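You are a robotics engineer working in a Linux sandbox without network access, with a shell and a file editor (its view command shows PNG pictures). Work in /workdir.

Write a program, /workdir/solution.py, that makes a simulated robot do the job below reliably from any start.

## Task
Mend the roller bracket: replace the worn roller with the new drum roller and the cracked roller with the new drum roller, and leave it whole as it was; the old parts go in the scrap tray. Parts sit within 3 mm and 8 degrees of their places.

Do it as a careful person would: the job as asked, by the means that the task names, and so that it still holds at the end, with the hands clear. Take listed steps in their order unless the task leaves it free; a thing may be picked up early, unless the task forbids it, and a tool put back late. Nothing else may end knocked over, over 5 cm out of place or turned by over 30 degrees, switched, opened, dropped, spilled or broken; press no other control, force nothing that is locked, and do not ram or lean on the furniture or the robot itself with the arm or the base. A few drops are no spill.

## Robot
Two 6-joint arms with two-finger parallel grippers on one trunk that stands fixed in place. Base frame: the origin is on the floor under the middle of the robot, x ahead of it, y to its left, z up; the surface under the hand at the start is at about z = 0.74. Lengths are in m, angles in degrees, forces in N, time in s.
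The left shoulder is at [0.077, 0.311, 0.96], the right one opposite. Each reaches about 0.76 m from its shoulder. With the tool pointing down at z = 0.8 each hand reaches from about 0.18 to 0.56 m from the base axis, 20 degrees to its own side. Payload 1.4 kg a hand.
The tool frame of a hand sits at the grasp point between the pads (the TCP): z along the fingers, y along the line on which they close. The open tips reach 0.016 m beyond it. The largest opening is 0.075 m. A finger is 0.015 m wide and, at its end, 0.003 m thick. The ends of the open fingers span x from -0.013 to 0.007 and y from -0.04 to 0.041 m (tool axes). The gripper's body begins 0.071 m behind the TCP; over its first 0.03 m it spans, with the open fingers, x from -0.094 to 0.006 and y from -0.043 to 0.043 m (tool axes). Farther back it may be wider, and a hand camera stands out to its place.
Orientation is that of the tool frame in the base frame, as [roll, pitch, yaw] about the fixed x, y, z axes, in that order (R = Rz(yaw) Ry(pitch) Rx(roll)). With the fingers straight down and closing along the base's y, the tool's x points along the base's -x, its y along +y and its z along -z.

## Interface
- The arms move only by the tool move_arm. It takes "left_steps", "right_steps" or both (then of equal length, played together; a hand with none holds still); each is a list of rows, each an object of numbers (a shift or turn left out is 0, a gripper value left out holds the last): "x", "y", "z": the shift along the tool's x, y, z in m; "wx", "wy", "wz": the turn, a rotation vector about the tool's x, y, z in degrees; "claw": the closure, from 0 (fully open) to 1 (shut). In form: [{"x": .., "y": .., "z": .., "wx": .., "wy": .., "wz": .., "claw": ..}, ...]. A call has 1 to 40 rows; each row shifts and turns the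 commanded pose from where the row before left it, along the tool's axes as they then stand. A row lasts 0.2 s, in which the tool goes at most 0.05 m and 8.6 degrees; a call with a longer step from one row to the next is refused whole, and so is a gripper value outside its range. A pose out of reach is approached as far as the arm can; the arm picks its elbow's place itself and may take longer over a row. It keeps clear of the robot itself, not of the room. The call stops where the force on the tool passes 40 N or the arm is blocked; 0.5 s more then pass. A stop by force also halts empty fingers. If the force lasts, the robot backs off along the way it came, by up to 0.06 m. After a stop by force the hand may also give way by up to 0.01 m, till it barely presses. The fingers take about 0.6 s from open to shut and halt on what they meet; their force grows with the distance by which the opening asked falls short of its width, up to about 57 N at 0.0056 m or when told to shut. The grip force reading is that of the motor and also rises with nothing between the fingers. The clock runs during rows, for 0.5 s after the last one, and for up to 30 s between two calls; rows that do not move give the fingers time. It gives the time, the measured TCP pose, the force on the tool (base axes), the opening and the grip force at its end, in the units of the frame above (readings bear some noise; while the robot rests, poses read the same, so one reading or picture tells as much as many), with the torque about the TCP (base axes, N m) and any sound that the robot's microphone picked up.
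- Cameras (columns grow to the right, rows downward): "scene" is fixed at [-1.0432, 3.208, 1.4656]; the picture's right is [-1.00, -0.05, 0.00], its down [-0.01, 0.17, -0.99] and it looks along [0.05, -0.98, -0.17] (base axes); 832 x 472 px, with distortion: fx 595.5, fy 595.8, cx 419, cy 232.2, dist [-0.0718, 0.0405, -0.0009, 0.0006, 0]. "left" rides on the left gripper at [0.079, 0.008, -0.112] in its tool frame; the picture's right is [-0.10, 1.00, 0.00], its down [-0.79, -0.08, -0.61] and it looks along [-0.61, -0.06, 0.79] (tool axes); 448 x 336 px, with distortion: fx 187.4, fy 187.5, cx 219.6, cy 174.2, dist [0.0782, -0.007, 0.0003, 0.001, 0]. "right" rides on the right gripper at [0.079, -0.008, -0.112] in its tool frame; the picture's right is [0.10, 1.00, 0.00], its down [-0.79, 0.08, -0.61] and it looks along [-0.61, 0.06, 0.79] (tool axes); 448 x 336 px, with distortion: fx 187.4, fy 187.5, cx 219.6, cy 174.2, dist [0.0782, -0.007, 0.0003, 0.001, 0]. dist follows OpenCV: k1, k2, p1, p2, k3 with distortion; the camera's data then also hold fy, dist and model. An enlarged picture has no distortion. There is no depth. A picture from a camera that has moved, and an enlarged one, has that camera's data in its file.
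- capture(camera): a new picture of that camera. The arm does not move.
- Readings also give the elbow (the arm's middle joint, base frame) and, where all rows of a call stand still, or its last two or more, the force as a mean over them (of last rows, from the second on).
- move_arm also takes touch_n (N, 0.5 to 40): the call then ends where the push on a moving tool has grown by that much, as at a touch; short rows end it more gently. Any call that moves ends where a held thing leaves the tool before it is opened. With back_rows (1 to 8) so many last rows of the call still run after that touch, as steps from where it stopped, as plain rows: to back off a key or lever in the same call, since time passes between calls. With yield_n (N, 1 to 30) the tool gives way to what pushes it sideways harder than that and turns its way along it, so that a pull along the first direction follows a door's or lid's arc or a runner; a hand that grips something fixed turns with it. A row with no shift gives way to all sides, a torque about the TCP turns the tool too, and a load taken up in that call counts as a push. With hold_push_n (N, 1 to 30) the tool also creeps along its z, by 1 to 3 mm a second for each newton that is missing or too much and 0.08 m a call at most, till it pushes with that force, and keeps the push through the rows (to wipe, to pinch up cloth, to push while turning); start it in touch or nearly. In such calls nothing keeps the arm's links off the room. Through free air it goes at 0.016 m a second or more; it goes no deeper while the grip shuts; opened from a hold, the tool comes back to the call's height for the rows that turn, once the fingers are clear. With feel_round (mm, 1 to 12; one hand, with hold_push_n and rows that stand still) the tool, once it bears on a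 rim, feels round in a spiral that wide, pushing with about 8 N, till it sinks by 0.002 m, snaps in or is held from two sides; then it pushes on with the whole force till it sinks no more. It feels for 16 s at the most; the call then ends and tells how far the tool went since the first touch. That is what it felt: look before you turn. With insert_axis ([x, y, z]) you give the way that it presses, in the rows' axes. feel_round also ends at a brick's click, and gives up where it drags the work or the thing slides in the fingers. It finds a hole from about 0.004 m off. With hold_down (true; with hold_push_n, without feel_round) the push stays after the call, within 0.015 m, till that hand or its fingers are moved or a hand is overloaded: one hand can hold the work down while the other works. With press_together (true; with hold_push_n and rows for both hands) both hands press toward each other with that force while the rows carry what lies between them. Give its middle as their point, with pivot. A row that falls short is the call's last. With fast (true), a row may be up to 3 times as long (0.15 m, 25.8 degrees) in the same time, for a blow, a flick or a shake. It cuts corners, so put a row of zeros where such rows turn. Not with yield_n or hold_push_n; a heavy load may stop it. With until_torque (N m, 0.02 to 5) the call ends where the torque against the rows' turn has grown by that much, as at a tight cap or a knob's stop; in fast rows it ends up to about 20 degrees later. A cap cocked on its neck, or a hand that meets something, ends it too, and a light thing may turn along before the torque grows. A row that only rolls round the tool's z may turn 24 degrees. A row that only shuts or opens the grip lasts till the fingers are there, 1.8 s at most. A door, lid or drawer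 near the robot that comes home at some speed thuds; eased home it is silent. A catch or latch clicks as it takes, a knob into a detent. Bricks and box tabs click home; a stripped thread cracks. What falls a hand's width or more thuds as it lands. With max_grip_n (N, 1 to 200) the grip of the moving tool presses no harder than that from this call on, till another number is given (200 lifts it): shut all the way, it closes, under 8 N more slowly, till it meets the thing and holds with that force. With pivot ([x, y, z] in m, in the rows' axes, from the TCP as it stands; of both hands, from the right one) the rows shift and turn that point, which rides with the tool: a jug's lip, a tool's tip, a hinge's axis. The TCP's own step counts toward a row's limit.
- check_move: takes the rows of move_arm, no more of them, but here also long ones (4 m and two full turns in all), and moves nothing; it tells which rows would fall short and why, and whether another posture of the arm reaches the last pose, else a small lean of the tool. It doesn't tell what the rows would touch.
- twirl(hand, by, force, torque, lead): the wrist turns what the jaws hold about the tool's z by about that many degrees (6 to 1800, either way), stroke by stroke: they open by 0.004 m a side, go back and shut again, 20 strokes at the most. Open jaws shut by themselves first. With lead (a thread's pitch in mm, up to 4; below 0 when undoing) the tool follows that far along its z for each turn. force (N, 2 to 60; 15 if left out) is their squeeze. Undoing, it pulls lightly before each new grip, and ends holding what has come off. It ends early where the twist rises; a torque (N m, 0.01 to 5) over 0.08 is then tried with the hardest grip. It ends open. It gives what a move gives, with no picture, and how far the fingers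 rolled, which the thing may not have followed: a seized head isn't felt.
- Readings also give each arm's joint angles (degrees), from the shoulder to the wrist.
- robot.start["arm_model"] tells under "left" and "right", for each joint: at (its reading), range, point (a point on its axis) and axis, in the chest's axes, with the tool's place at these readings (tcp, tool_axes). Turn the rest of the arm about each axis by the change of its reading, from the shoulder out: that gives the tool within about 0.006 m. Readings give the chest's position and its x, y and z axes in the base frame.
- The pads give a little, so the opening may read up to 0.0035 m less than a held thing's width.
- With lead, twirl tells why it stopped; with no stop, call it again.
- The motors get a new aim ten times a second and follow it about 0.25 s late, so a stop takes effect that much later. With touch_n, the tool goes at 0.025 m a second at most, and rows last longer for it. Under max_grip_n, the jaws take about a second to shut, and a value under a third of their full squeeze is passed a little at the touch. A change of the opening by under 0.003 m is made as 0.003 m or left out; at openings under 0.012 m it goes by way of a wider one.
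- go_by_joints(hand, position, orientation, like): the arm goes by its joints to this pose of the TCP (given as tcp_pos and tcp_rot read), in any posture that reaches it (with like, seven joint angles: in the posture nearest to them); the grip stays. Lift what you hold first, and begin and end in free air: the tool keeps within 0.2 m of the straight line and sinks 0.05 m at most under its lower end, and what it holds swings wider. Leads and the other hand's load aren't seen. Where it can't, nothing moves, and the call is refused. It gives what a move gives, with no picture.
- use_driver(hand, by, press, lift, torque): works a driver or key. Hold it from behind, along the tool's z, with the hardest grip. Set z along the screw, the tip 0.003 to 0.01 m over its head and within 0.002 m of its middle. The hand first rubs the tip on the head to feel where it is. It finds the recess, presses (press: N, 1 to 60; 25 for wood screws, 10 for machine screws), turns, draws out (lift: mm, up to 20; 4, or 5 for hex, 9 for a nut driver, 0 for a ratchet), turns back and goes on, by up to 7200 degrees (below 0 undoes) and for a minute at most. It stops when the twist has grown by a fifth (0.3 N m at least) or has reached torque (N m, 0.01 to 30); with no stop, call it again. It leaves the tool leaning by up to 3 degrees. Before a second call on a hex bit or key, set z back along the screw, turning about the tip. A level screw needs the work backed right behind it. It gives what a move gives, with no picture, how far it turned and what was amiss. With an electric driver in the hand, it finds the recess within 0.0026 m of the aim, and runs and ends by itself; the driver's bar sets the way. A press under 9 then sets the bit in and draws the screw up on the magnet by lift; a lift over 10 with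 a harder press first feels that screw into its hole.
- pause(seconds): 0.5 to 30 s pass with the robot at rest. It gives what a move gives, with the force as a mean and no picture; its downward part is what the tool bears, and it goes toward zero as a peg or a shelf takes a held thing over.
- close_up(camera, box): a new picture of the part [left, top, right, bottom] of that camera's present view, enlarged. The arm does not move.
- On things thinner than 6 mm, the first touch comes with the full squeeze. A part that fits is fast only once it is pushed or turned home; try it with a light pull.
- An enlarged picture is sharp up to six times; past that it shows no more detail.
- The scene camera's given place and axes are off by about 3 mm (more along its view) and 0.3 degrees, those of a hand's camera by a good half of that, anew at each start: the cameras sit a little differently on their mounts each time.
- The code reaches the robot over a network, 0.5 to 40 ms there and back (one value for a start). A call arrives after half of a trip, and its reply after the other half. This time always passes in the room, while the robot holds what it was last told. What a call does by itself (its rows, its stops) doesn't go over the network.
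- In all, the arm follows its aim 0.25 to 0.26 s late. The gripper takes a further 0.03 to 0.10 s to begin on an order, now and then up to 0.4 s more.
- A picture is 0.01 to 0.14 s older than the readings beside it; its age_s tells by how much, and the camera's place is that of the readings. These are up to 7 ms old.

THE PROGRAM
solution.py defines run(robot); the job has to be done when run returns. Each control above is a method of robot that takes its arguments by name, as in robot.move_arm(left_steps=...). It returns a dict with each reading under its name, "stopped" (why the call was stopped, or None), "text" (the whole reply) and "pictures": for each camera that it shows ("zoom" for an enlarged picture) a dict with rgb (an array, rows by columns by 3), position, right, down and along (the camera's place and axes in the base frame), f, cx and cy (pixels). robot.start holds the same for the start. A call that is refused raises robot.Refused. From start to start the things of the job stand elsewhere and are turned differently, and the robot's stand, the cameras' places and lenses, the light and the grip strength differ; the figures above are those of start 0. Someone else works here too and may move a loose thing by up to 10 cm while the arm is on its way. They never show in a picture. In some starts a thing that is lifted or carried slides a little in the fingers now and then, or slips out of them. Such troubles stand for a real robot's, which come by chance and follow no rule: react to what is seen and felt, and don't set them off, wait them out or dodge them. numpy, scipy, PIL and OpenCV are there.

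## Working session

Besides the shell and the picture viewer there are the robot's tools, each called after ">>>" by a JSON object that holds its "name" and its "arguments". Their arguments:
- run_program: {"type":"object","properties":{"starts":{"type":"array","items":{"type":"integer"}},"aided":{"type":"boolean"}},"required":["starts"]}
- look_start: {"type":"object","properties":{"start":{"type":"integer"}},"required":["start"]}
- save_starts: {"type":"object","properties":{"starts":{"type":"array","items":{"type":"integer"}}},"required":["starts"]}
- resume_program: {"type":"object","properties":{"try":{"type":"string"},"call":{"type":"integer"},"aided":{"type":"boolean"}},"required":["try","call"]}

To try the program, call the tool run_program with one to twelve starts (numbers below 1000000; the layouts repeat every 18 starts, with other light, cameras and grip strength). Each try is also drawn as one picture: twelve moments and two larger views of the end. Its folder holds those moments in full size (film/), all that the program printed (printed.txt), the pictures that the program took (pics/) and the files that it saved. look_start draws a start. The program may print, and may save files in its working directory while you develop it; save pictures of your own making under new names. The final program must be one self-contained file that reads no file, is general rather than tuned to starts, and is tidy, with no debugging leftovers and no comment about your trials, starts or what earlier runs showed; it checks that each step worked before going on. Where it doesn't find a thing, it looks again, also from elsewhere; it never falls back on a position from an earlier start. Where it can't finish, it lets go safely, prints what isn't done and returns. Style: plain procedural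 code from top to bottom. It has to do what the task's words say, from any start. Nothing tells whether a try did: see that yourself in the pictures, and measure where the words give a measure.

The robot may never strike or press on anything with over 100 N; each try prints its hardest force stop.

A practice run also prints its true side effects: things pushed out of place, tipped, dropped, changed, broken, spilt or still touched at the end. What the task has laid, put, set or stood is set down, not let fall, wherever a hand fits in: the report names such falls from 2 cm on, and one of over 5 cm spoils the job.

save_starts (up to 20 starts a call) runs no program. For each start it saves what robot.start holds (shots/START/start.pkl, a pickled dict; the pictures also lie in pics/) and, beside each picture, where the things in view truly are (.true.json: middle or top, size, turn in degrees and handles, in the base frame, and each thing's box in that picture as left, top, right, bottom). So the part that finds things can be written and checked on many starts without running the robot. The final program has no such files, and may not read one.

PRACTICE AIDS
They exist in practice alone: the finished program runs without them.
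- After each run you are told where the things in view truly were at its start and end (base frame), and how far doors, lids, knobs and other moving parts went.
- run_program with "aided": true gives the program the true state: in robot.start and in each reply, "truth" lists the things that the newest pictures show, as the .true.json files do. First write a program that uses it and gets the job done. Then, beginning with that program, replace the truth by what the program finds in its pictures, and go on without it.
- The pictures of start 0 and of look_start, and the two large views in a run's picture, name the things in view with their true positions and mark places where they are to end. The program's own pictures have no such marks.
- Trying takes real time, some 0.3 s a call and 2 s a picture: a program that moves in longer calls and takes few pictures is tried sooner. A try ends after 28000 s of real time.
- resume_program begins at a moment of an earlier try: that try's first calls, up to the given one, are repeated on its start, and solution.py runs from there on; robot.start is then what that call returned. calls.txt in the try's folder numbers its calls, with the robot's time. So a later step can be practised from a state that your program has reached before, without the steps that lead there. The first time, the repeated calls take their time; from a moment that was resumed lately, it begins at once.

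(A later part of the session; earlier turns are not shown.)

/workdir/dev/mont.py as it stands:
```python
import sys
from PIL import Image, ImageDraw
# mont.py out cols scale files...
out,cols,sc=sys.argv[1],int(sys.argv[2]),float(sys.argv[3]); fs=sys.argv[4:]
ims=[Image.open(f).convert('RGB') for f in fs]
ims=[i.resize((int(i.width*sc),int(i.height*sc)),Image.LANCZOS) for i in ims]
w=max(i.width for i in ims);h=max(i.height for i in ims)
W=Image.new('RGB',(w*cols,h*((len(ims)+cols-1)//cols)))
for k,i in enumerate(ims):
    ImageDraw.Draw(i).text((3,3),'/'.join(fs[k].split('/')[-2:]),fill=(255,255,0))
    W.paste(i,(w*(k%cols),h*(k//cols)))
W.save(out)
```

>>> {"name": "run_program", "arguments": {"starts": [36,37,38,39], "aided": true}}

```text
start 36: the program ran to its end; ended at 820 s after 422 calls; force stops 0; side effects: none; picture: runs/017_start36/film.png
truly, at the start (base frame, m): roller bracket middle [0.467, 0.048, 0.777], turned -107.0 degrees; drum roller middle [0.448, 0.305, 0.761], turned -90.0 degrees; brass spacer middle [0.518, 0.163, 0.798], turned -107.0 degrees; idler pulley middle [0.453, 0.052, 0.778], turned -107.0 degrees; brass spacer middle [0.453, 0.052, 0.798], turned -107.0 degrees; drum roller middle [0.542, 0.305, 0.761], turned -90.0 degrees; brass spacer middle [0.445, -0.076, 0.798], turned -107.0 degrees; roller clip middle [0.521, 0.162, 0.807], turned -107.0 degrees; roller clip middle [0.456, 0.051, 0.807], turned -107.0 degrees; roller clip middle [0.448, -0.077, 0.807], turned -107.0 degrees; worn roller middle [0.518, 0.163, 0.778], turned -107.0 degrees; cracked roller middle [0.445, -0.076, 0.778], turned -107.0 degrees; scrap top [0.5, -0.235, 0.744], turned -89.0 degrees; scrap tray middle [0.5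, -0.235, 0.755], turned -89.0 degrees; spares tray middle [0.495, 0.305, 0.746], turned -90.0 degrees
truly, at the end (base frame, m): roller bracket middle [0.47, 0.047, 0.777], turned -108.0 degrees; thrust washer middle [0.333, 0.057, 0.741], turned -136.0 degrees; drum roller middle [0.522, 0.162, 0.775], turned -120.0 degrees; brass spacer middle [0.522, 0.162, 0.795], turned -107.0 degrees; idler pulley middle [0.455, 0.052, 0.778], turned -107.0 degrees; brass spacer middle [0.455, 0.052, 0.798], turned -107.0 degrees; drum roller middle [0.542, 0.305, 0.761], turned -90.0 degrees; roller clip middle [0.414, 0.184, 0.744], turned -138.0 degrees; roller clip middle [0.459, 0.051, 0.807], turned -108.0 degrees; worn roller middle [0.532, -0.24, 0.761], turned 172.0 degrees; cracked roller middle [0.446, -0.076, 0.778], turned -108.0 degrees; scrap top [0.5, -0.235, 0.744], turned -89.0 degrees; teal towel middle [0.493, -0.513, 0.76], its own corners [[0.414, -0.53, 0.743], [0.518, -0.437, 0.744], [0.629, -0.537, 0.743], [0.43, -0.612, 0.745]], 31% lying open; spares tray middle [0.495, 0.305, 0.746], turned -90.0 degrees; scrap tray middle [0.5, -0.235, 0.755], turned -89.0 degrees
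125.1   3.7] r=[1.5 3.8 2.6]
# advance clip 0 call 391 real 2957 cpu 44
  392 l glide [524.6 162.7 842.9] e=[-0.4  2.8  0.5] r=0.4 F=[ 1.1 -1.1  2.9]
    v393 held 0.68/103 d=[0.2 0.3 0.2] r=[-0.3  0.4 -0. ]
    v394 bracket 0.71/311 d=[ 0.4 -0.1 -0.2] r=[-0.1  0.1  0.1]
  395 l glide [524.9 162.5 820.6] e=[ 0.9  0.1 -0.1] r=0.1 F=[ 0.3 -0.8  2.3]
    v396 held 0.68/103 d=[-0.4  0.3  0.3] r=[0.1 0.2 0. ]
    v397 bracket 0.71/284 d=[-0.7 -1.4 -0.1] r=[ 0.  -0.4 -0.4]
  400 l settle 3 [0.9 2.2 0.9] -> [ 0.1 -0.2  1. ] r=[-0.4  0.6  0.1] True
  401 l glide [524.8 160.4 808.2] e=[ 0.4 -0.4  0.7] r=0.2 F=[1.1 0.3 2.1]
  402 l glide [524.8 160.4 803. ] e=[0.7 0.2 4.4] r=0.3 F=[-1.1  2.   4.5]
  403 l jaws 0 -> 25.5 moved=[0.4 0.5 1.5] z=68.7
    !! 404 left ['the left tool went since the first touch: [0.0002, -0.0003, 0.0]'] None
    !! 405 left ["stopped in row 1 (left hand): the force on the tool changed by as much as was asked; the commanded pose now lies on the row's line"] None
  406 l glide [526.2 160.3 808.6] e=[0.4 1.  0.6] r=0.1 F=[-1.3  0.5  1.9]
  407 l glide [526.2 160.3 803.2] e=[-0.2 -0.5  4.2] r=0.0 F=[ 0.  -0.5  7.6]
  408 l jaws 0 -> 25.5 moved=[0.4 0.8 1.5] z=68.7
    !! 409 left ['the left tool went since the first touch: [0.0002, -0.0003, -0.0002]'] None
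    !! 410 left ["stopped in row 1 (left hand): the force on the tool changed by as much as was asked; the commanded pose now lies on the row's line"] None
  411 l glide [526.6 160.4 808.8] e=[0.1 0.9 0.4] r=0.1 F=[-1.5 -0.7  2.9]
  412 l glide [526.6 160.4 803.2] e=[-0.2  0.2  4.2] r=0.1 F=[-1.4  1.6  5.9]
  413 l jaws 0 -> 25.5 moved=[0.5 1.  1.6] z=68.7
Trying again: the clip did not go down the shaft.
Not done: replacing the worn roller and the cracked roller, because the clip could not be brought to its place.
  414 l glide [418.5 184.6 765.2] e=[-1.3 -0.4 -3.6] r=1.0 F=[ 0.9 -1.1  2.4]
    v415 held 0.73/102 d=[ 0.2 -0.4 -0.3] r=[-0.4 -0.1  0.3]
  416 l glide [418.3 185.  742.6] e=[-1.3 -1.   1.6] r=0.5 F=[1.  0.9 8. ]
  417 l glide [418.3 185.  738.2] e=[-0.7  0.9  5.4] r=0.6 F=[-2.  -0.7 10.1]
  418 l jaws 0 -> 25.5 moved=[ 0.  -1.2  1.9] z=4.8
  419 l jaws 46 -> 45.3 moved=[1.8 5.8 1.2] z=1.1
  420 l glide [419.4 190.9 770.8] e=[-1.   1.6 -0.5] r=0.3 F=[-0.4  0.3 -3.3]
    v421 loose 0.81/137 d=[-0.7 -0.2  0.1] r=[-0.2  0.7  0.2]
  422 l glide [280. 470. 970.] e=[-2.1 -0.3  0.3] r=0.3 F=[-2.2 -4.4 -2.8]




























































calls 422 real 3304

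start 37: the program ran to its end; ended at 659 s after 403 calls; force stops 0; side effects: none; picture: runs/017_start37/film.png
truly, at the start (base frame, m): roller bracket middle [0.479, 0.143, 0.777], turned -114.0 degrees; drum roller middle [0.548, 0.405, 0.761], turned -90.0 degrees; brass spacer middle [0.543, 0.251, 0.798], turned -114.0 degrees; idler pulley middle [0.464, 0.15, 0.778], turned -114.0 degrees; brass spacer middle [0.464, 0.15, 0.798], turned -114.0 degrees; drum roller middle [0.642, 0.405, 0.761], turned -90.0 degrees; brass spacer middle [0.441, 0.023, 0.798], turned -114.0 degrees; roller clip middle [0.546, 0.25, 0.807], turned -114.0 degrees; roller clip middle [0.467, 0.148, 0.807], turned -114.0 degrees; roller clip middle [0.444, 0.022, 0.807], turned -114.0 degrees; worn roller middle [0.543, 0.251, 0.778], turned -114.0 degrees; cracked roller middle [0.441, 0.023, 0.778], turned -114.0 degrees; scrap top [0.616, -0.175, 0.744], turned -95.0 degrees; blue thread cone middle [0.395, -0.071, 0.627], turned -90.0 degrees; scrap tray middle [0.616, -0.175, 0.755], turned -95.0 degrees; cone tray middle [0.485, -0.115, 0.581], turned -90.0 degrees
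truly, at the end (base frame, m): roller bracket middle [0.476, 0.161, 0.777], turned -114.0 degrees; drum roller middle [0.541, 0.27, 0.775], turned -118.0 degrees; idler pulley middle [0.462, 0.168, 0.778], turned -112.0 degrees; brass spacer middle [0.462, 0.168, 0.798], turned -112.0 degrees; drum roller middle [0.642, 0.405, 0.761], turned -90.0 degrees; brass spacer middle [0.339, 0.1, 0.743], turned -112.0 degrees; roller clip middle [0.465, 0.166, 0.807], turned -114.0 degrees; roller clip middle [0.358, -0.013, 0.744], turned -80.0 degrees; worn roller middle [0.626, -0.166, 0.764], turned 180.0 degrees; cracked roller middle [0.438, 0.041, 0.778], turned -116.0 degrees; scrap top [0.616, -0.175, 0.744], turned -95.0 degrees; teal towel middle [0.593, -0.413, 0.76], its own corners [[0.514, -0.43, 0.743], [0.619, -0.337, 0.744], [0.729, -0.436, 0.743], [0.53, -0.512, 0.745]], 31% lying open; spares tray middle [0.595, 0.405, 0.746], turned -90.0 degrees; folded blue t-shirt middle [0.484, 0.579, 0.613], turned -89.0 degrees; tray divider middle [0.455, 0.391, 0.597], turned 0.0 degrees; soap dish middle [0.387, 0.301, 0.59], turned -90.0 degrees
=[-0.3 -0.6  0. ]
# advance cracked roller tray call 382 real 1810 cpu 47
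Trying again: the cracked roller or its place is out of reach.
# recover cracked roller call 382 real 1811 cpu 48
  383 l jaws 75 -> 74.6 moved=[-0.3  0.3 -0.7]
  384 r jaws 75 -> 74.7 moved=[0. 0. 0.]
  385 l glide [343.7  45.7 940. ] e=[-1.2  1.5 -0.6] r=0.3 F=[-6.8  7.1 -3.6]
    v386 search_bracket 0.58/640 d=[1.3 1.6 3.7] r=[ 0.6  0.8 -0.9]
    v387 bracket 0.64/301 d=[ 2.1 -0.6 -3.4] r=[-0.6 -0.8  0.4]
    v387 onshaft 0.62 d=[ 0.6 -0.4 -0.5] r=[-0.4 -0.5  0. ]
# advance cracked roller tray call 387 real 1819 cpu 50
Trying again: the cracked roller or its place is out of reach.
# recover cracked roller call 387 real 1821 cpu 52
  388 l jaws 75 -> 74.6 moved=[0.7 1.1 0.4]
  389 r jaws 75 -> 74.7 moved=[0. 0. 0.]
  390 l glide [341.9  43.7 940. ] e=[-0.7  1.6 -0.6] r=0.3 F=[-7.2  5.5 -3.4]
    v391 search_bracket 0.59/635 d=[0.9 0.8 3.3] r=[ 0.7  0.6 -0.3]
    v392 bracket 0.65/302 d=[ 2.2 -0.7 -3.2] r=[-0.8 -0.6  0.2]
    v392 onshaft 0.64 d=[ 0.6 -0.3 -0.6] r=[-0.3 -0.5  0. ]
# advance cracked roller tray call 392 real 1829 cpu 54
Trying again: the cracked roller or its place is out of reach.
# recover cracked roller call 392 real 1830 cpu 55
  393 l jaws 75 -> 74.6 moved=[1.2 1.8 0. ]
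  394 r jaws 75 -> 74.7 moved=[0. 0. 0.]
  395 l glide [341.5  43.1 940. ] e=[-0.2  2.4 -0.7] r=0.4 F=[-5.1  6.2 -3.4]
    v396 search_bracket 0.59/635 d=[1.1 1.4 3.5] r=[ 0.8  0.5 -0.1]
    v397 bracket 0.65/301 d=[ 2.1 -0.8 -3.9] r=[-0.8 -0.5  0.3]
    v397 onshaft 0.63 d=[ 0.6 -0.3 -0.6] r=[-0.1 -0.5  0. ]
# advance cracked roller tray call 397 real 1838 cpu 57
Trying again: the cracked roller or its place is out of reach.
# recover cracked roller call 397 real 1840 cpu 59
  398 l jaws 75 -> 74.6 moved=[ 0.5  0.9 -0.2]
  399 r jaws 75 -> 74.7 moved=[0. 0. 0.]
  400 l glide [342.4  43.6 940. ] e=[-0.5  0.7 -0.8] r=0.3 F=[-7.   5.5 -3.5]
    v401 search_bracket 0.57/633 d=[1.  1.2 3.4] r=[ 0.7  0.7 -0.4]
    v402 bracket 0.65/301 d=[ 1.6 -0.7 -3.1] r=[-0.7 -0.6  0.4]
    v402 onshaft 0.63 d=[ 0.6 -0.3 -0.4] r=[-0.2 -0.6  0. ]
# advance cracked roller tray call 402 real 1848 cpu 60
Trying again: the cracked roller or its place is out of reach.
Not done: replacing the cracked roller, because the cracked roller could not be brought to its place.
  403 l glide [280. 470. 970.] e=[-2.6 -0.3 -1.3] r=0.6 F=[-3.9 -3.7 -4.1]




























































calls 403 real 1854

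start 38: the program ran to its end; ended at 435 s after 338 calls; force stops 0; side effects: none; picture: runs/017_start38/film.png
truly, at the start (base frame, m): roller bracket middle [0.477, 0.026, 0.777], turned -81.0 degrees; drum roller middle [0.555, 0.31, 0.761], turned -88.0 degrees; brass spacer middle [0.471, 0.151, 0.798], turned -81.0 degrees; idler pulley middle [0.462, 0.023, 0.778], turned -81.0 degrees; brass spacer middle [0.462, 0.023, 0.798], turned -81.0 degrees; drum roller middle [0.649, 0.314, 0.761], turned -88.0 degrees; brass spacer middle [0.511, -0.095, 0.798], turned -81.0 degrees; roller clip middle [0.474, 0.152, 0.807], turned -81.0 degrees; roller clip middle [0.465, 0.024, 0.807], turned -81.0 degrees; roller clip middle [0.515, -0.095, 0.807], turned -81.0 degrees; worn roller middle [0.471, 0.151, 0.778], turned -81.0 degrees; cracked roller middle [0.511, -0.095, 0.778], turned -81.0 degrees; scrap top [0.595, -0.26, 0.744], turned -87.0 degrees; teal towel middle [0.593, -0.513, 0.76], its own corners [[0.514, -0.53, 0.743], [0.619, -0.437, 0.744], [0.729, -0.536, 0.743], [0.53, -0.612, 0.745]], 31% lying open; spares tray middle [0.602, 0.312, 0.746], turned -88.0 degrees
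truly, at the end (base frame, m): roller bracket middle [0.477, 0.026, 0.777], turned -81.0 degrees; drum roller middle [0.472, 0.151, 0.778], turned -107.0 degrees; brass spacer middle [0.472, 0.151, 0.798], turned -82.0 degrees; idler pulley middle [0.462, 0.023, 0.778], turned -80.0 degrees; brass spacer middle [0.462, 0.023, 0.798], turned -81.0 degrees; drum roller middle [0.649, 0.314, 0.761], turned -88.0 degrees; roller clip middle [0.495, 0.121, 0.749], turned 137.0 degrees; roller clip middle [0.465, 0.024, 0.807], turned -81.0 degrees; roller clip middle [0.515, -0.095, 0.807], turned -81.0 degrees; worn roller middle [0.635, -0.247, 0.761], turned -112.0 degrees; cracked roller middle [0.511, -0.095, 0.778], turned -81.0 degrees; scrap top [0.595, -0.26, 0.744], turned -87.0 degrees; teal towel middle [0.593, -0.513, 0.76], its own corners [[0.514, -0.53, 0.743], [0.619, -0.437, 0.744], [0.729, -0.536, 0.743], [0.53, -0.612, 0.745]], 31% lying open; spares tray middle [0.602, 0.312, 0.746], turned -88.0 degrees
part 0.79/51 d=[-0.7  0.9 -1.6] r=[ 0.1 -0.   4.9]
    v309 search_part 0.00/0 d=[0. 0. 0.] r=[0. 0. 0.]
# advance clip 0 call 309 real 1132 cpu 48
Trying again: the clip or its place is out of reach.
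# recover clip call 309 real 1132 cpu 48
  310 l jaws 46 -> 45.6 moved=[ 0.1  0.8 -1.5]
  311 r jaws 75 -> 75.0 moved=[0.3 0.8 0. ]
  312 l glide [394.3 113.2 940. ] e=[-1.1  1.1 -1.2] r=0.5 F=[-3.7  2.  -4.2]
    v313 search_bracket 0.69/729 d=[ 2.9 -1.6 -2.6] r=[0.2 0.8 0.2]
    v314 bracket 0.59/472 d=[0.7 0.3 2. ] r=[-0.1 -0.6 -0.1]
    v314 onshaft 0.26 d=[ 0.4 -0.2  0. ] r=[ 0.3  0.2 -6. ]
    v315 search_part 0.09/146 d=[-0.2  0.1 -0.1] r=[-0.   0.  -0.2]
    v316 search_part 0.15/133 d=[ 2.4  0.5 -0.1] r=[ 0.1  0.  -9.4]
    v318 search_part 0.31/46 d=[ 8.2 -1.9  0.3] r=[-0.  -0.1 32.4]
    v319 search_part 0.00/0 d=[0. 0. 0.] r=[0. 0. 0.]
    v320 search_part 0.27/144 d=[-2.5 -0.3 -1.5] r=[ 0.  -0.1 -4.4]
    v321 search_part 0.21/74 d=[29.8  5.4 -3.2] r=[ 0.4 -0.  70. ]
    v322 search_part 0.75/52 d=[ 0.4  0.8 -1.2] r=[ 0.1 -0.1  4.3]
    v323 search_part 0.00/0 d=[0. 0. 0.] r=[0. 0. 0.]
# advance clip 0 call 323 real 1145 cpu 53
Trying again: the clip or its place is out of reach.
# recover clip call 323 real 1146 cpu 53
  324 l jaws 46 -> 45.6 moved=[-0.1 -0.2 -0.1]
  325 r jaws 75 -> 75.0 moved=[0.1 0.6 0.2]
  326 l glide [394.5 114.6 940. ] e=[-0.9  0.8 -1. ] r=0.3 F=[-4.1  1.1 -3.5]
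    v327 search_bracket 0.69/730 d=[-0.  -1.9 -2.2] r=[0.1 0.5 0.3]
    v328 bracket 0.59/462 d=[0.3 0.4 2.1] r=[-0.1 -0.6 -0.2]
    v328 onshaft 0.25 d=[ 0.4 -0.1  0.2] r=[ 0.3 -0.  -5.7]
    v329 search_part 0.09/146 d=[0.1 1.1 2.2] r=[-0.1  0.1 -1.2]
    v330 search_part 0.16/133 d=[ 2.9 -0.7 -0. ] r=[ 0.1  0.1 -8.8]
    v332 search_part 0.37/42 d=[ 8.6 -3.   1.2] r=[-0.   0.1 39.3]
    v333 search_part 0.02/38 d=[-14.7 -27.6  -0.2] r=[ -0.    0.  -61.7]
    v334 search_part 0.28/144 d=[-1.3  0.1 -2.4] r=[ 0.2  0.1 -4.3]
    v335 search_part 0.24/71 d=[28.7  3.8 -2.1] r=[ 0.3 -0.1 73. ]
    v336 search_part 0.78/51 d=[-0.1 -0.1 -0.7] r=[ 0.2 -0.1  4.9]
    v337 search_part 0.00/0 d=[0. 0. 0.] r=[0. 0. 0.]
# advance clip 0 call 337 real 1161 cpu 57
Trying again: the clip or its place is out of reach.
Not done: replacing the worn roller and the cracked roller, because the clip could not be brought to its place.
  338 l glide [280. 470. 970.] e=[-2.  -1.  -0.1] r=0.2 F=[-3.6 -3.3 -3.3]




























































calls 338 real 1164

start 39: the program ran to its end; ended at 731 s after 548 calls; force stops 0; side effects: none; picture: runs/017_start39/film.png
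truly, at the start (base frame, m): roller bracket middle [0.403, 0.027, 0.777], turned -59.0 degrees; drum roller middle [0.499, 0.298, 0.761], turned -90.0 degrees; brass spacer middle [0.352, 0.142, 0.798], turned -59.0 degrees; idler pulley middle [0.39, 0.019, 0.778], turned -59.0 degrees; brass spacer middle [0.39, 0.019, 0.798], turned -59.0 degrees; drum roller middle [0.593, 0.299, 0.761], turned -90.0 degrees; brass spacer middle [0.48, -0.073, 0.798], turned -59.0 degrees; roller clip middle [0.355, 0.144, 0.807], turned -59.0 degrees; roller clip middle [0.393, 0.021, 0.807], turned -59.0 degrees; roller clip middle [0.483, -0.071, 0.807], turned -59.0 degrees; worn roller middle [0.352, 0.142, 0.778], turned -59.0 degrees; cracked roller middle [0.48, -0.073, 0.778], turned -59.0 degrees; scrap top [0.545, -0.25, 0.744], turned -90.0 degrees; scrap tray middle [0.545, -0.25, 0.755], turned -90.0 degrees; spares tray middle [0.546, 0.298, 0.746], turned -90.0 degrees; guest tray middle [0.455, 0.02, 0.59], turned -90.0 degrees
truly, at the end (base frame, m): roller bracket middle [0.404, 0.027, 0.777], turned -59.0 degrees; drum roller middle [0.352, 0.142, 0.775], turned -101.0 degrees; idler pulley middle [0.39, 0.019, 0.778], turned -59.0 degrees; brass spacer middle [0.39, 0.019, 0.798], turned -59.0 degrees; drum roller middle [0.48, -0.074, 0.778], turned -109.0 degrees; brass spacer middle [0.496, -0.064, 0.795], turned -59.0 degrees; roller clip middle [0.393, 0.021, 0.807], turned -59.0 degrees; roller clip middle [0.383, -0.117, 0.744], turned -31.0 degrees; worn roller middle [0.568, -0.25, 0.764], turned -88.0 degrees; cracked roller middle [0.49, -0.249, 0.761], turned -68.0 degrees; scrap top [0.545, -0.25, 0.744], turned -90.0 degrees; teal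 towel middle [0.543, -0.513, 0.76], its own corners [[0.464, -0.53, 0.743], [0.568, -0.437, 0.744], [0.679, -0.537, 0.743], [0.48, -0.612, 0.745]], 31% lying open; spares tray middle [0.546, 0.298, 0.746], turned -90.0 degrees; scrap tray middle [0.545, -0.25, 0.755], turned -90.0 degrees; linen board middle [0.435, 0.485, 0.579], turned -90.0 degrees
4  0.2 -0. ]
    v517 search_part 0.00/0 d=[0. 0. 0.] r=[0. 0. 0.]
    v518 search_part 0.04/78 d=[-7.7 15.9  1. ] r=[-0. -0.  0.]
    v519 search_part 0.18/107 d=[-65.  -78.7  -1.8] r=[ 0.2 -0.   0. ]
    v520 search_part 0.00/0 d=[0. 0. 0.] r=[0. 0. 0.]
    v521 search_part 0.15/107 d=[63.4  3.3  0.9] r=[ 0.  -0.2 -0. ]
  522 l glide [355.1 -26.4 940. ] e=[ 2.5 -0.5  0.7] r=0.7 F=[-7.3  8.2 -3.8]
    v523 search_bracket 0.52/595 d=[ 4.2  1.5 -2.6] r=[ 0.4  0.7 -0.3]
    v524 bracket 0.57/311 d=[ 1.6 -0.5  1.3] r=[-0.  -0.5  0.1]
    v524 onshaft 0.39 d=[0.6 0.4 0.4] r=[ 0.1 -0.6  0. ]
    v525 search_part 0.05/107 d=[0.1 1.9 1.6] r=[-0.  0. -0.]
    v526 search_part 0.14/62 d=[-20.3  32.6   3.7] r=[ 0.1 -0.1  0. ]
    v528 search_part 0.24/106 d=[-0.9  2.3  5.7] r=[-0.2 -0.3  0. ]
    v529 search_part 0.00/0 d=[0. 0. 0.] r=[0. 0. 0.]
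    v530 search_part 0.62/28 d=[-20.5  15.3  -0.7] r=[-0.1 -0.1 -0. ]
    v531 search_part 0.21/107 d=[-62.5 -83.8  -0.2] r=[ 0.  -0.4  0. ]
    v532 search_part 0.00/0 d=[0. 0. 0.] r=[0. 0. 0.]
    v533 search_part 0.14/107 d=[52.2  8.6  1.9] r=[ 0.  -0.2 -0. ]
# advance spacer 1 call 533 real 1795 cpu 67
Trying again: the spacer or its place is out of reach.
# recover spacer call 533 real 1796 cpu 68
  534 l jaws 75 -> 75.1 moved=[1.2 1.1 0.2]
  535 r jaws 44 -> 43.7 moved=[0. 0. 0.]
  536 l glide [396.7  29.1 940. ] e=[ 1.6  5.  -2.3] r=0.9 F=[ 1.5 -1.6  0.2]
    v537 search_bracket 0.53/633 d=[ 8.2 -0.2 -1.2] r=[-0.8 -0.5  0.3]
    v538 bracket 0.59/337 d=[ 1.1 -0.3  0.1] r=[ 0.6 -0.4  0. ]
    v538 onshaft 0.36 d=[0.7 0.4 0.7] r=[-0.4 -0.8  0. ]
    v539 search_part 0.38/40 d=[ 4.   0.9 -0.1] r=[-0.1  0.1 -0. ]
    v540 search_part 0.53/31 d=[ 1.5 -1.5  0.8] r=[-0.  -0.1 -0. ]
    v542 search_part 0.29/26 d=[-1.2  1.9 -1.5] r=[ 0.  -0.3 -0. ]
    v543 search_part 0.45/30 d=[-10.8  29.1   2.2] r=[-0.1 -0.   0. ]
    v544 search_part 0.19/107 d=[ 6.1 -9.1 -2.7] r=[-0.2  0.   0. ]
    v545 search_part 0.63/25 d=[-0.4  1.6 -0.8] r=[-0.2  0.1 -0. ]
    v546 search_part 0.20/106 d=[ 1.7 -0.5 -1.5] r=[ 0.  -0.1  0. ]
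    v547 search_part 0.19/107 d=[ 1.6 -1.1 -1. ] r=[-0.  -0.1  0. ]
# advance spacer 1 call 547 real 1811 cpu 71
Trying again: the spacer or its place is out of reach.
Not done: replacing the cracked roller, because the spacer could not be brought to its place.
  548 l glide [280. 470. 970.] e=[-3.8 -2.7 -1.1] r=1.1 F=[-3.2 -3.6 -2.9]




























































calls 548 real 1816
```

```bash
cd /workdir; for s in 36 37 38 39; do echo == $s; grep -E '^#|Trying|Not done|!!' runs/017_start$s/printed.txt | cut -c1-170 | head -34; done
```

```text
== 36
# advance clip aside call 22 real 42 cpu 11
    !! 48 left ['heard: pop'] pop
# advance spacer aside call 63 real 278 cpu 13
# advance worn roller tray call 81 real 318 cpu 15
# advance worn roller tray call 99 real 372 cpu 19
# advance new roller 0 call 126 real 423 cpu 21
# advance spacer 0 call 168 real 542 cpu 23
# advance clip 0 call 197 real 622 cpu 26
    !! 220 left ['the left tool went since the first touch: [0.0002, -0.0002, -0.0002]'] None
    !! 221 left ["stopped in row 1 (left hand): the force on the tool changed by as much as was asked; the commanded pose now lies on the row's line"] None
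    !! 225 left ['the left tool went since the first touch: [0.0002, -0.0002, -0.0002]'] None
    !! 226 left ["stopped in row 1 (left hand): the force on the tool changed by as much as was asked; the commanded pose now lies on the row's line"] None
Trying again: the clip did not go down the shaft.
# recover clip call 230 real 990 cpu 27
# advance clip 0 call 233 real 999 cpu 29
    !! 250 left ['the left tool went since the first touch: [0.0002, -0.0002, -0.0002]'] None
    !! 251 left ["stopped in row 1 (left hand): the force on the tool changed by as much as was asked; the commanded pose now lies on the row's line"] None
    !! 256 left ['the left tool went since the first touch: [0.0002, -0.0003, -0.0002]'] None
    !! 257 left ["stopped in row 1 (left hand): the force on the tool changed by as much as was asked; the commanded pose now lies on the row's line"] None
Trying again: the clip did not go down the shaft.
# recover clip call 260 real 1352 cpu 30
# advance clip 0 call 263 real 1362 cpu 31
    !! 282 left ['the left tool went since the first touch: [0.0002, -0.0003, -0.0002]'] None
    !! 283 left ["stopped in row 1 (left hand): the force on the tool changed by as much as was asked; the commanded pose now lies on the row's line"] None
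    !! 288 left ['the left tool went since the first touch: [0.0002, -0.0002, -0.0002]'] None
    !! 289 left ["stopped in row 1 (left hand): the force on the tool changed by as much as was asked; the commanded pose now lies on the row's line"] None
Trying again: the clip did not go down the shaft.
# recover clip call 292 real 1730 cpu 32
# advance clip 0 call 295 real 1740 cpu 34
    !! 308 left ['the left tool went since the first touch: [-0.0004, 0.0004, -0.0077]', 'stopped in row 5 (left hand): it sank and bears again, or is held from two sides
    !! 312 left ['the left tool went since the first touch: [0.0001, -0.0003, -0.0001]'] None
    !! 313 left ["stopped in row 1 (left hand): the force on the tool changed by as much as was asked; the commanded pose now lies on the row's line"] None
Trying again: the clip did not go down the shaft.
# recover clip call 316 real 2008 cpu 34
== 37
# advance clip aside call 22 real 42 cpu 11
    !! 51 left ['heard: pop'] pop
# advance spacer aside call 65 real 276 cpu 14
# advance worn roller tray call 84 real 308 cpu 15
# advance worn roller tray call 102 real 369 cpu 18
# advance new roller 0 call 124 real 426 cpu 22
    !! 154 left ['the left tool went since the first touch: [-0.0013, -0.0002, -0.0184]', 'stopped in row 5 (left hand): it sank and bears again, or is held from two side
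    !! 158 left ['the left tool went since the first touch: [-0.0002, -0.0002, -0.0073]', 'stopped in row 5 (left hand): it sank and bears again, or is held from two side
Trying again: the new roller did not go down the shaft.
# recover new roller call 161 real 643 cpu 25
# advance new roller 0 call 164 real 667 cpu 26
    !! 185 left ['the left tool went since the first touch: [0.0001, 0.0, -0.0002]'] None
    !! 186 left ["stopped in row 1 (left hand): the force on the tool changed by as much as was asked; the commanded pose now lies on the row's line"] None
# advance spacer 0 call 193 real 868 cpu 27
# advance clip 0 call 235 real 952 cpu 29
    !! 260 left ['the left tool went since the first touch: [0.0003, -0.0002, 0.0]'] None
    !! 261 left ["stopped in row 1 (left hand): the force on the tool changed by as much as was asked; the commanded pose now lies on the row's line"] None
    !! 265 left ['the left tool went since the first touch: [0.0003, -0.0002, 0.0001]'] None
    !! 266 left ["stopped in row 1 (left hand): the force on the tool changed by as much as was asked; the commanded pose now lies on the row's line"] None
Trying again: the clip did not go down the shaft.
# recover clip call 269 real 1256 cpu 30
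# advance clip 0 call 272 real 1263 cpu 32
    !! 286 left ['the left tool went since the first touch: [-0.001, 0.0003, -0.008]', 'stopped in row 5 (left hand): it sank and bears again, or is held from two sides; 
    !! 290 left ['the left tool went since the first touch: [-0.0004, -0.0002, -0.0016]', 'heard: snap', 'stopped in row 5 (left hand): it sank and bears again, or is hel
# advance clip aside call 297 real 1481 cpu 32
    !! 331 right ['heard: pop'] pop
# advance spacer aside call 345 real 1736 cpu 35
# advance cracked roller tray call 366 real 1778 cpu 37
Trying again: the cracked roller or its place is out of reach.
# recover cracked roller call 366 real 1779 cpu 38
# advance cracked roller tray call 372 real 1789 cpu 40
Trying again: the cracked roller or its place is out of reach.
# recover cracked roller call 372 real 1791 cpu 42
# advance cracked roller tray call 377 real 1799 cpu 43
== 38
# advance clip aside call 22 real 42 cpu 11
    !! 52 left ['heard: pop'] pop
# advance spacer aside call 67 real 303 cpu 14
# advance worn roller tray call 85 real 333 cpu 16
# advance new roller 0 call 114 real 401 cpu 18
# advance spacer 0 call 153 real 526 cpu 21
# advance clip 0 call 185 real 606 cpu 23
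    !! 215 left ['the left tool went since the first touch: [0.0005, 0.0, -0.0008]'] None
    !! 216 left ["stopped in row 1 (left hand): the force on the tool changed by as much as was asked; the commanded pose now lies on the row's line"] None
    !! 220 left ['the left tool went since the first touch: [0.0003, -0.0002, 0.0]'] None
    !! 221 left ["stopped in row 1 (left hand): the force on the tool changed by as much as was asked; the commanded pose now lies on the row's line"] None
Trying again: the clip does not show on its seat.
# recover clip call 238 real 1057 cpu 25
# advance clip 0 call 253 real 1073 cpu 30
Trying again: the clip or its place is out of reach.
# recover clip call 253 real 1073 cpu 30
# advance clip 0 call 267 real 1088 cpu 34
Trying again: the clip or its place is out of reach.
# recover clip call 267 real 1088 cpu 34
# advance clip 0 call 281 real 1103 cpu 39
Trying again: the clip or its place is out of reach.
# recover clip call 281 real 1103 cpu 39
# advance clip 0 call 295 real 1117 cpu 44
Trying again: the clip or its place is out of reach.
# recover clip call 295 real 1117 cpu 44
# advance clip 0 call 309 real 1132 cpu 48
Trying again: the clip or its place is out of reach.
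# recover clip call 309 real 1132 cpu 48
# advance clip 0 call 323 real 1145 cpu 53
Trying again: the clip or its place is out of reach.
# recover clip call 323 real 1146 cpu 53
# advance clip 0 call 337 real 1161 cpu 57
Trying again: the clip or its place is out of reach.
Not done: replacing the worn roller and the cracked roller, because the clip could not be brought to its place.
== 39
# advance clip aside call 22 real 42 cpu 11
    !! 48 left ['heard: pop'] pop
# advance spacer aside call 62 real 299 cpu 14
# advance worn roller tray call 82 real 333 cpu 16
# advance new roller 0 call 107 real 412 cpu 18
# advance spacer 0 call 143 real 519 cpu 21
# advance clip 0 call 171 real 603 cpu 23
    !! 202 left ['the left tool went since the first touch: [0.0003, 0.0, -0.0005]'] None
    !! 203 left ['heard: snap', "stopped in row 1 (left hand): the force on the tool changed by as much as was asked; the commanded pose now lies on the row's line"] snap
# advance clip aside call 211 real 834 cpu 25
Trying again: the fingers missed the clip.
# recover clip call 246 real 1038 cpu 27
# advance clip aside call 253 real 1052 cpu 29
    !! 288 right ['heard: pop'] pop
# advance spacer aside call 302 real 1325 cpu 31
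# advance cracked roller tray call 321 real 1357 cpu 33
# advance new roller 1 call 341 real 1408 cpu 34
    !! 373 left ['the left tool went since the first touch: [0.0004, -0.0001, 0.0001]'] None
    !! 374 left ["stopped in row 1 (left hand): the force on the tool changed by as much as was asked; the commanded pose now lies on the row's line"] None
# advance spacer 1 call 381 real 1587 cpu 36
    !! 416 right ['the right tool went since the first touch: [0.0034, 0.0018, -0.0202]', 'stopped in row 5 (right hand): it sank and bears again, or is held from two sid
Trying again: the spacer does not show on its seat.
# recover spacer call 423 real 1680 cpu 38
# advance spacer 1 call 439 real 1701 cpu 42
Trying again: the spacer or its place is out of reach.
# recover spacer call 439 real 1702 cpu 43
# advance spacer 1 call 465 real 1726 cpu 48
Trying again: the spacer or its place is out of reach.
# recover spacer call 465 real 1726 cpu 49
# advance spacer 1 call 479 real 1741 cpu 52
Trying again: the spacer or its place is out of reach.
# recover spacer call 479 real 1742 cpu 53
# advance spacer 1 call 493 real 1755 cpu 56
Trying again: the spacer or its place is out of reach.
```

```bash
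cd /workdir/runs/017_start36; sed -n '/# advance worn roller tray call 81/,/# advance spacer 0/p' printed.txt | cut -c1-130; ls v09* v10* v11* | grep jpg | tr '\n' ' '; python3 ../../dev/mont.py /tmp/m.png 4 0.58 $(ls v0[89]*.jpg v1[01]*.jpg | sed -n 2,13p)
```

```text
# advance worn roller tray call 81 real 318 cpu 15
  route left relay lean 20
  82 l jaws 75 -> 74.7 moved=[-0.8  0.8 -0.8]
  83 l glide [521.8 159.9 849. ] e=[2.9 0.9 1.1] r=0.3 F=[-7.3  2.4 -0.9]
    v84 bracket 0.75/293 d=[-0.3  0.6 -2. ] r=[-0.2 -0.2  0.2]
  85 l glide [520.8 161.1 822. ] e=[-0.7 -1.6 -0.1] r=0.4 F=[-0.3  0.2  2.2]
    v86 bracket 0.73/284 d=[ 0.3 -2.1 -0.5] r=[ 0.2 -0.  -0.3]
  87 l glide [521.6 158.4 769.5] e=[0.3 0.3 0.9] r=0.1 F=[0.3 0.8 2. ]
    v88 bracket 0.71/259 d=[-0.3 -0.4  0.1] r=[-0.   0.2  0.1]
  89 l jaws 0 -> 56.8 moved=[0.1 0.5 0.5]
  90 l glide [522.1 159.2 842. ] e=[-2.5  1.  -4.2] r=0.7 F=[ 0.5  0.6 -3.1]
    v91 held 0.72/177 d=[ 0.5 -0.3  0.9] r=[-0.4 -0.   0. ]
  92 l glide [337.4  44.3 773.6] e=[-4.9  0.7 -1.4] r=0.5 F=[ 0.6 -0.9  2.1]
    v93 held 0.70/177 d=[ 0.3 -0.3  0.3] r=[-0.1  0.   0. ]
  94 l glide [337.1  44.6 750.3] e=[-2.5  1.3  2.2] r=0.5 F=[-0.9 -0.5  4.2]
  95 l glide [337.1  44.6 746.5] e=[-1.6  0.5  5.7] r=0.3 F=[-0.7  0.   6.8]
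  96 l jaws 0 -> 57.0 moved=[-0.3 -0.6  1.5] z=5.4
  97 l jaws 75 -> 75.0 moved=[-0.1 -0.2  0.1] z=0.1
  98 l glide [335.1  44.3 802.5] e=[-1.7  1.   1.8] r=0.4 F=[-0.5  0.4 -3.4]
    v99 loose 0.77/214 d=[-1.5 -1.5  0.6] r=[-1.7  1.4 -0. ]
# advance worn roller tray call 99 real 372 cpu 19
  route right  lean 20
  100 l glide [280. 470. 970.] e=[-2.1  1.3  1.1] r=0.7 F=[-3.1 -3.9 -4.1]
  101 r jaws 75 -> 75.0 moved=[-0.5  1.4  0.3]
  102 r glide [335.2  37.  809. ] e=[-2.8 -1.   0.5] r=0.3 F=[-4.9 -6.9 -0.3]
    v103 loose 0.79/214 d=[-2.5 23.1  2.3] r=[ 0.3  0.5 -0. ]
  104 r glide [333.5  59.6 782. ] e=[2.4 0.8 0.3] r=0.2 F=[0.4 0.9 2.7]
    v105 loose 0.74/213 d=[-1.2 -0.8  0.5] r=[ 0.1 -0.3  0. ]
  107 r settle 2 [ 3.9  1.7 -0.2] -> [ 0.9 -1.  -0. ] r=[-0.6  0.7  0.1] True
  108 r glide [332.   58.7 748.5] e=[ 0.6  0.4 -0.7] r=0.4 F=[1.6 0.  1.9]
    v109 loose 0.74/204 d=[-1.3  0.3  0.4] r=[-0.4 -0.1  0. ]
  111 r settle 2 [ 1.9 -0.  -1.6] -> [-0.2 -1.5 -0.6] r=[0.  0.5 0.2] True
  112 r jaws 0 -> 55.9 moved=[ 0.6 -1.2 -0.5]
  113 r glide [331.   56.5 765.9] e=[-2.3 -2.7 -1.8] r=0.4 F=[ 0.  -0.4 -4.4]
    v114 held 0.69/171 d=[1.4 0.6 0.7] r=[ 0.5  0.1 -0. ]
  115 r glide [ 522.9 -244.4  821.7] e=[-2.1 -2.8 -3.1] r=0.9 F=[0.6 0.8 2.6]
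    tray [ 495. -240.] 0 was [ 495. -240.] -3
  117 r glide [ 522.5 -240.   776.7] e=[-1.8  0.6 -0.9] r=0.7 F=[ 1.5 -0.5  2.1]
    v118 held 0.73/171 d=[0.  0.2 0.2] r=[ 0.1  0.1 -0. ]
  119 r glide [ 522.5 -240.2  753.4] e=[-1.  -0.3 -0.5] r=0.2 F=[0.7 0.2 2.7]
  120 r glide [ 522.5 -240.2  747. ] e=[ 0.  -0.4 -0.5] r=0.1 F=[-1.3 -0.5  2.4]
  121 r glide [ 522.5 -240.2  740.5] e=[0.5 0.3 2.4] r=0.5 F=[ 0.1 -0.9  5.7]
  122 r glide [ 522.5 -240.2  736.9] e=[ 1.2 -1.7  5.7] r=0.4 F=[-9.  -0.1  5.6]
  123 r jaws 0 -> 55.9 moved=[0.3 0.3 1.2] z=-3.6
  124 r jaws 75 -> 75.0 moved=[0.  0.3 0.1] z=4.1
  125 r glide [ 524.1 -241.4  805.5] e=[0.7 0.  1.4] r=0.1 F=[-0.3 -0.5 -3.5]
    v126 loose 0.74/213 d=[-0.5 -1.4  0.3] r=[-1.   1.4  0. ]
# advance new roller 0 call 126 real 423 cpu 21
  route left  lean 20
  127 r glide [ 280. -470.  970.] e=[-0.9 -1.7  1.1] r=0.7 F=[ 1.5 -0.4 -3. ]
  128 l jaws 75 -> 75.0 moved=[-0.2 -1.   0.4]
  129 l glide [460.5 311.1 813. ] e=[-0.9 -1.3 -1.4] r=0.3 F=[-6.4  0.   0.6]
    v130 loose 0.80/213 d=[-4.8 -0.5 -5.5] r=[ 2.4 -2.4  0. ]
  131 l glide [452.  306.8 786. ] e=[ 1.4  0.7 -0.3] r=0.4 F=[0.  0.6 3.3]
    v132 loose 0.83/212 d=[-0.5 -1.2  0. ] r=[ 0.3 -0.  -0. ]
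  133 l settle 1 [ 1.9  2.  -0.4] -> [1.7 0.5 0.6] r=[-0.8  0.1 -0.2] True
  134 l glide [451.5 305.3 752.5] e=[ 0.7 -0.2 -1.5] r=0.2 F=[0.  0.2 2.9]
    v135 loose 0.80/204 d=[-0.  -0.2 -0.4] r=[ 0.   0.2 -0. ]
  136 l settle 1 [ 0.6 -0.  -1.6] -> [1.3 0.1 0.5] r=[-0.2 -0.3  0.1] True
  137 l jaws 0 -> 55.7 moved=[-0.1  0.5 -0.7]
  138 l glide [452.8 305.7 770.8] e=[-1.   0.  -2.4] r=0.7 F=[-0.4  0.5 -3.8]
    v139 held 0.81/177 d=[ 0.2 -0.4  1.9] r=[-0.1 -0.2  0. ]
  140 l glide [522.4 158.  849.6] e=[-1.1 -2.6 -0.9] r=0.7 F=[0.6 0.2 1.2]
    v141 held 0.79/176 d=[ 0.2 -0.1  0. ] r=[ 0.   0.1 -0. ]
    v142 bracket 0.72/147 d=[-1.5 -2.2  4. ] r=[-1.3  0.8 -0.2]
  143 l glide [522.8 158.7 827.6] e=[ 0.8 -1.  -1.7] r=0.1 F=[ 0.6 -1.   2.3]
    v144 held 0.81/177 d=[-0.2  0.  -0.2] r=[-0.   0.1  0. ]
    v145 bracket 0.75/116 d=[-0.1  2.3  0.3] r=[ 0. -0. -0.]
  152 l settle 7 [ 0.7 -3.2 -1.4] -> [-0.4 -0.5 -0.4] r=[0.  0.4 0.3] True
  153 l glide [522.8 160.8 815.8] e=[-0.7  0.1 -1.4] r=0.2 F=[ 1.9 -1.1  2.7]
  154 l glide [522.8 160.8 808.4] e=[-0.6 -0.4  0.2] r=0.2 F=[1.2 0.1 1.3]
  155 l glide [522.8 160.8 802.6] e=[ 0.1  0.2 -0.1] r=0.3 F=[-0.8  0.1  1.5]
  156 l glide [522.8 160.8 796.5] e=[-0.7 -0.8 -0.9] r=0.2 F=[-0.3  0.9  2. ]
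  157 l glide [522.8 160.8 789.6] e=[ 0.3 -0.2 -1. ] r=0.2 F=[1.2 0.3 1.9]
  158 l glide [522.8 160.8 782.6] e=[-0.5 -0.7 -1.2] r=0.2 F=[-0.8 -0.5  2.2]
  159 l glide [522.8 160.8 775.4] e=[-0.  -0.5 -0.3] r=0.5 F=[0.1 0.9 2.4]
  160 l glide [522.8 160.8 769.1] e=[-0.2 -0.3 -0.6] r=0.3 F=[-0.3  0.3  2.6]
  161 l glide [522.8 160.8 762.5] e=[ 0.2 -0.3  2.6] r=0.3 F=[-0.2  0.1  5. ]
  162 l glide [522.8 160.8 759.1] e=[ 0.1 -0.6  5.8] r=0.3 F=[0.2 0.9 6.4]
  163 l jaws 0 -> 55.7 moved=[ 0.  -0.8  1.9] z=19.0
  164 l jaws 0 -> 55.7 moved=[-0.1 -0.1  0.1] z=19.1
  165 l jaws 0 -> 55.7 moved=[0.1 0.  0. ] z=19.1
  166 l jaws 75 -> 74.7 moved=[-0.2 -0.5 -0.2] z=18.9
  167 l glide [522.7 158.9 839.7] e=[ 1.9 -0.2  0.8] r=0.2 F=[-0.6  0.  -3.2]
    v168 bracket 0.71/293 d=[ 2.4 -2.3 -1.4] r=[-0.1 -1.7  0.5]
    v168 onshaft 0.74 d=[-0.2 -0.2 -0.4] r=[-0.1  0.7  0. ]
# advance spacer 0 call 168 real 542 cpu 23
v091_held.jpg v093_held.jpg v099_loose.jpg v103_loose.jpg v105_loose.jpg v109_loose.jpg v114_held.jpg v118_held.jpg 
```

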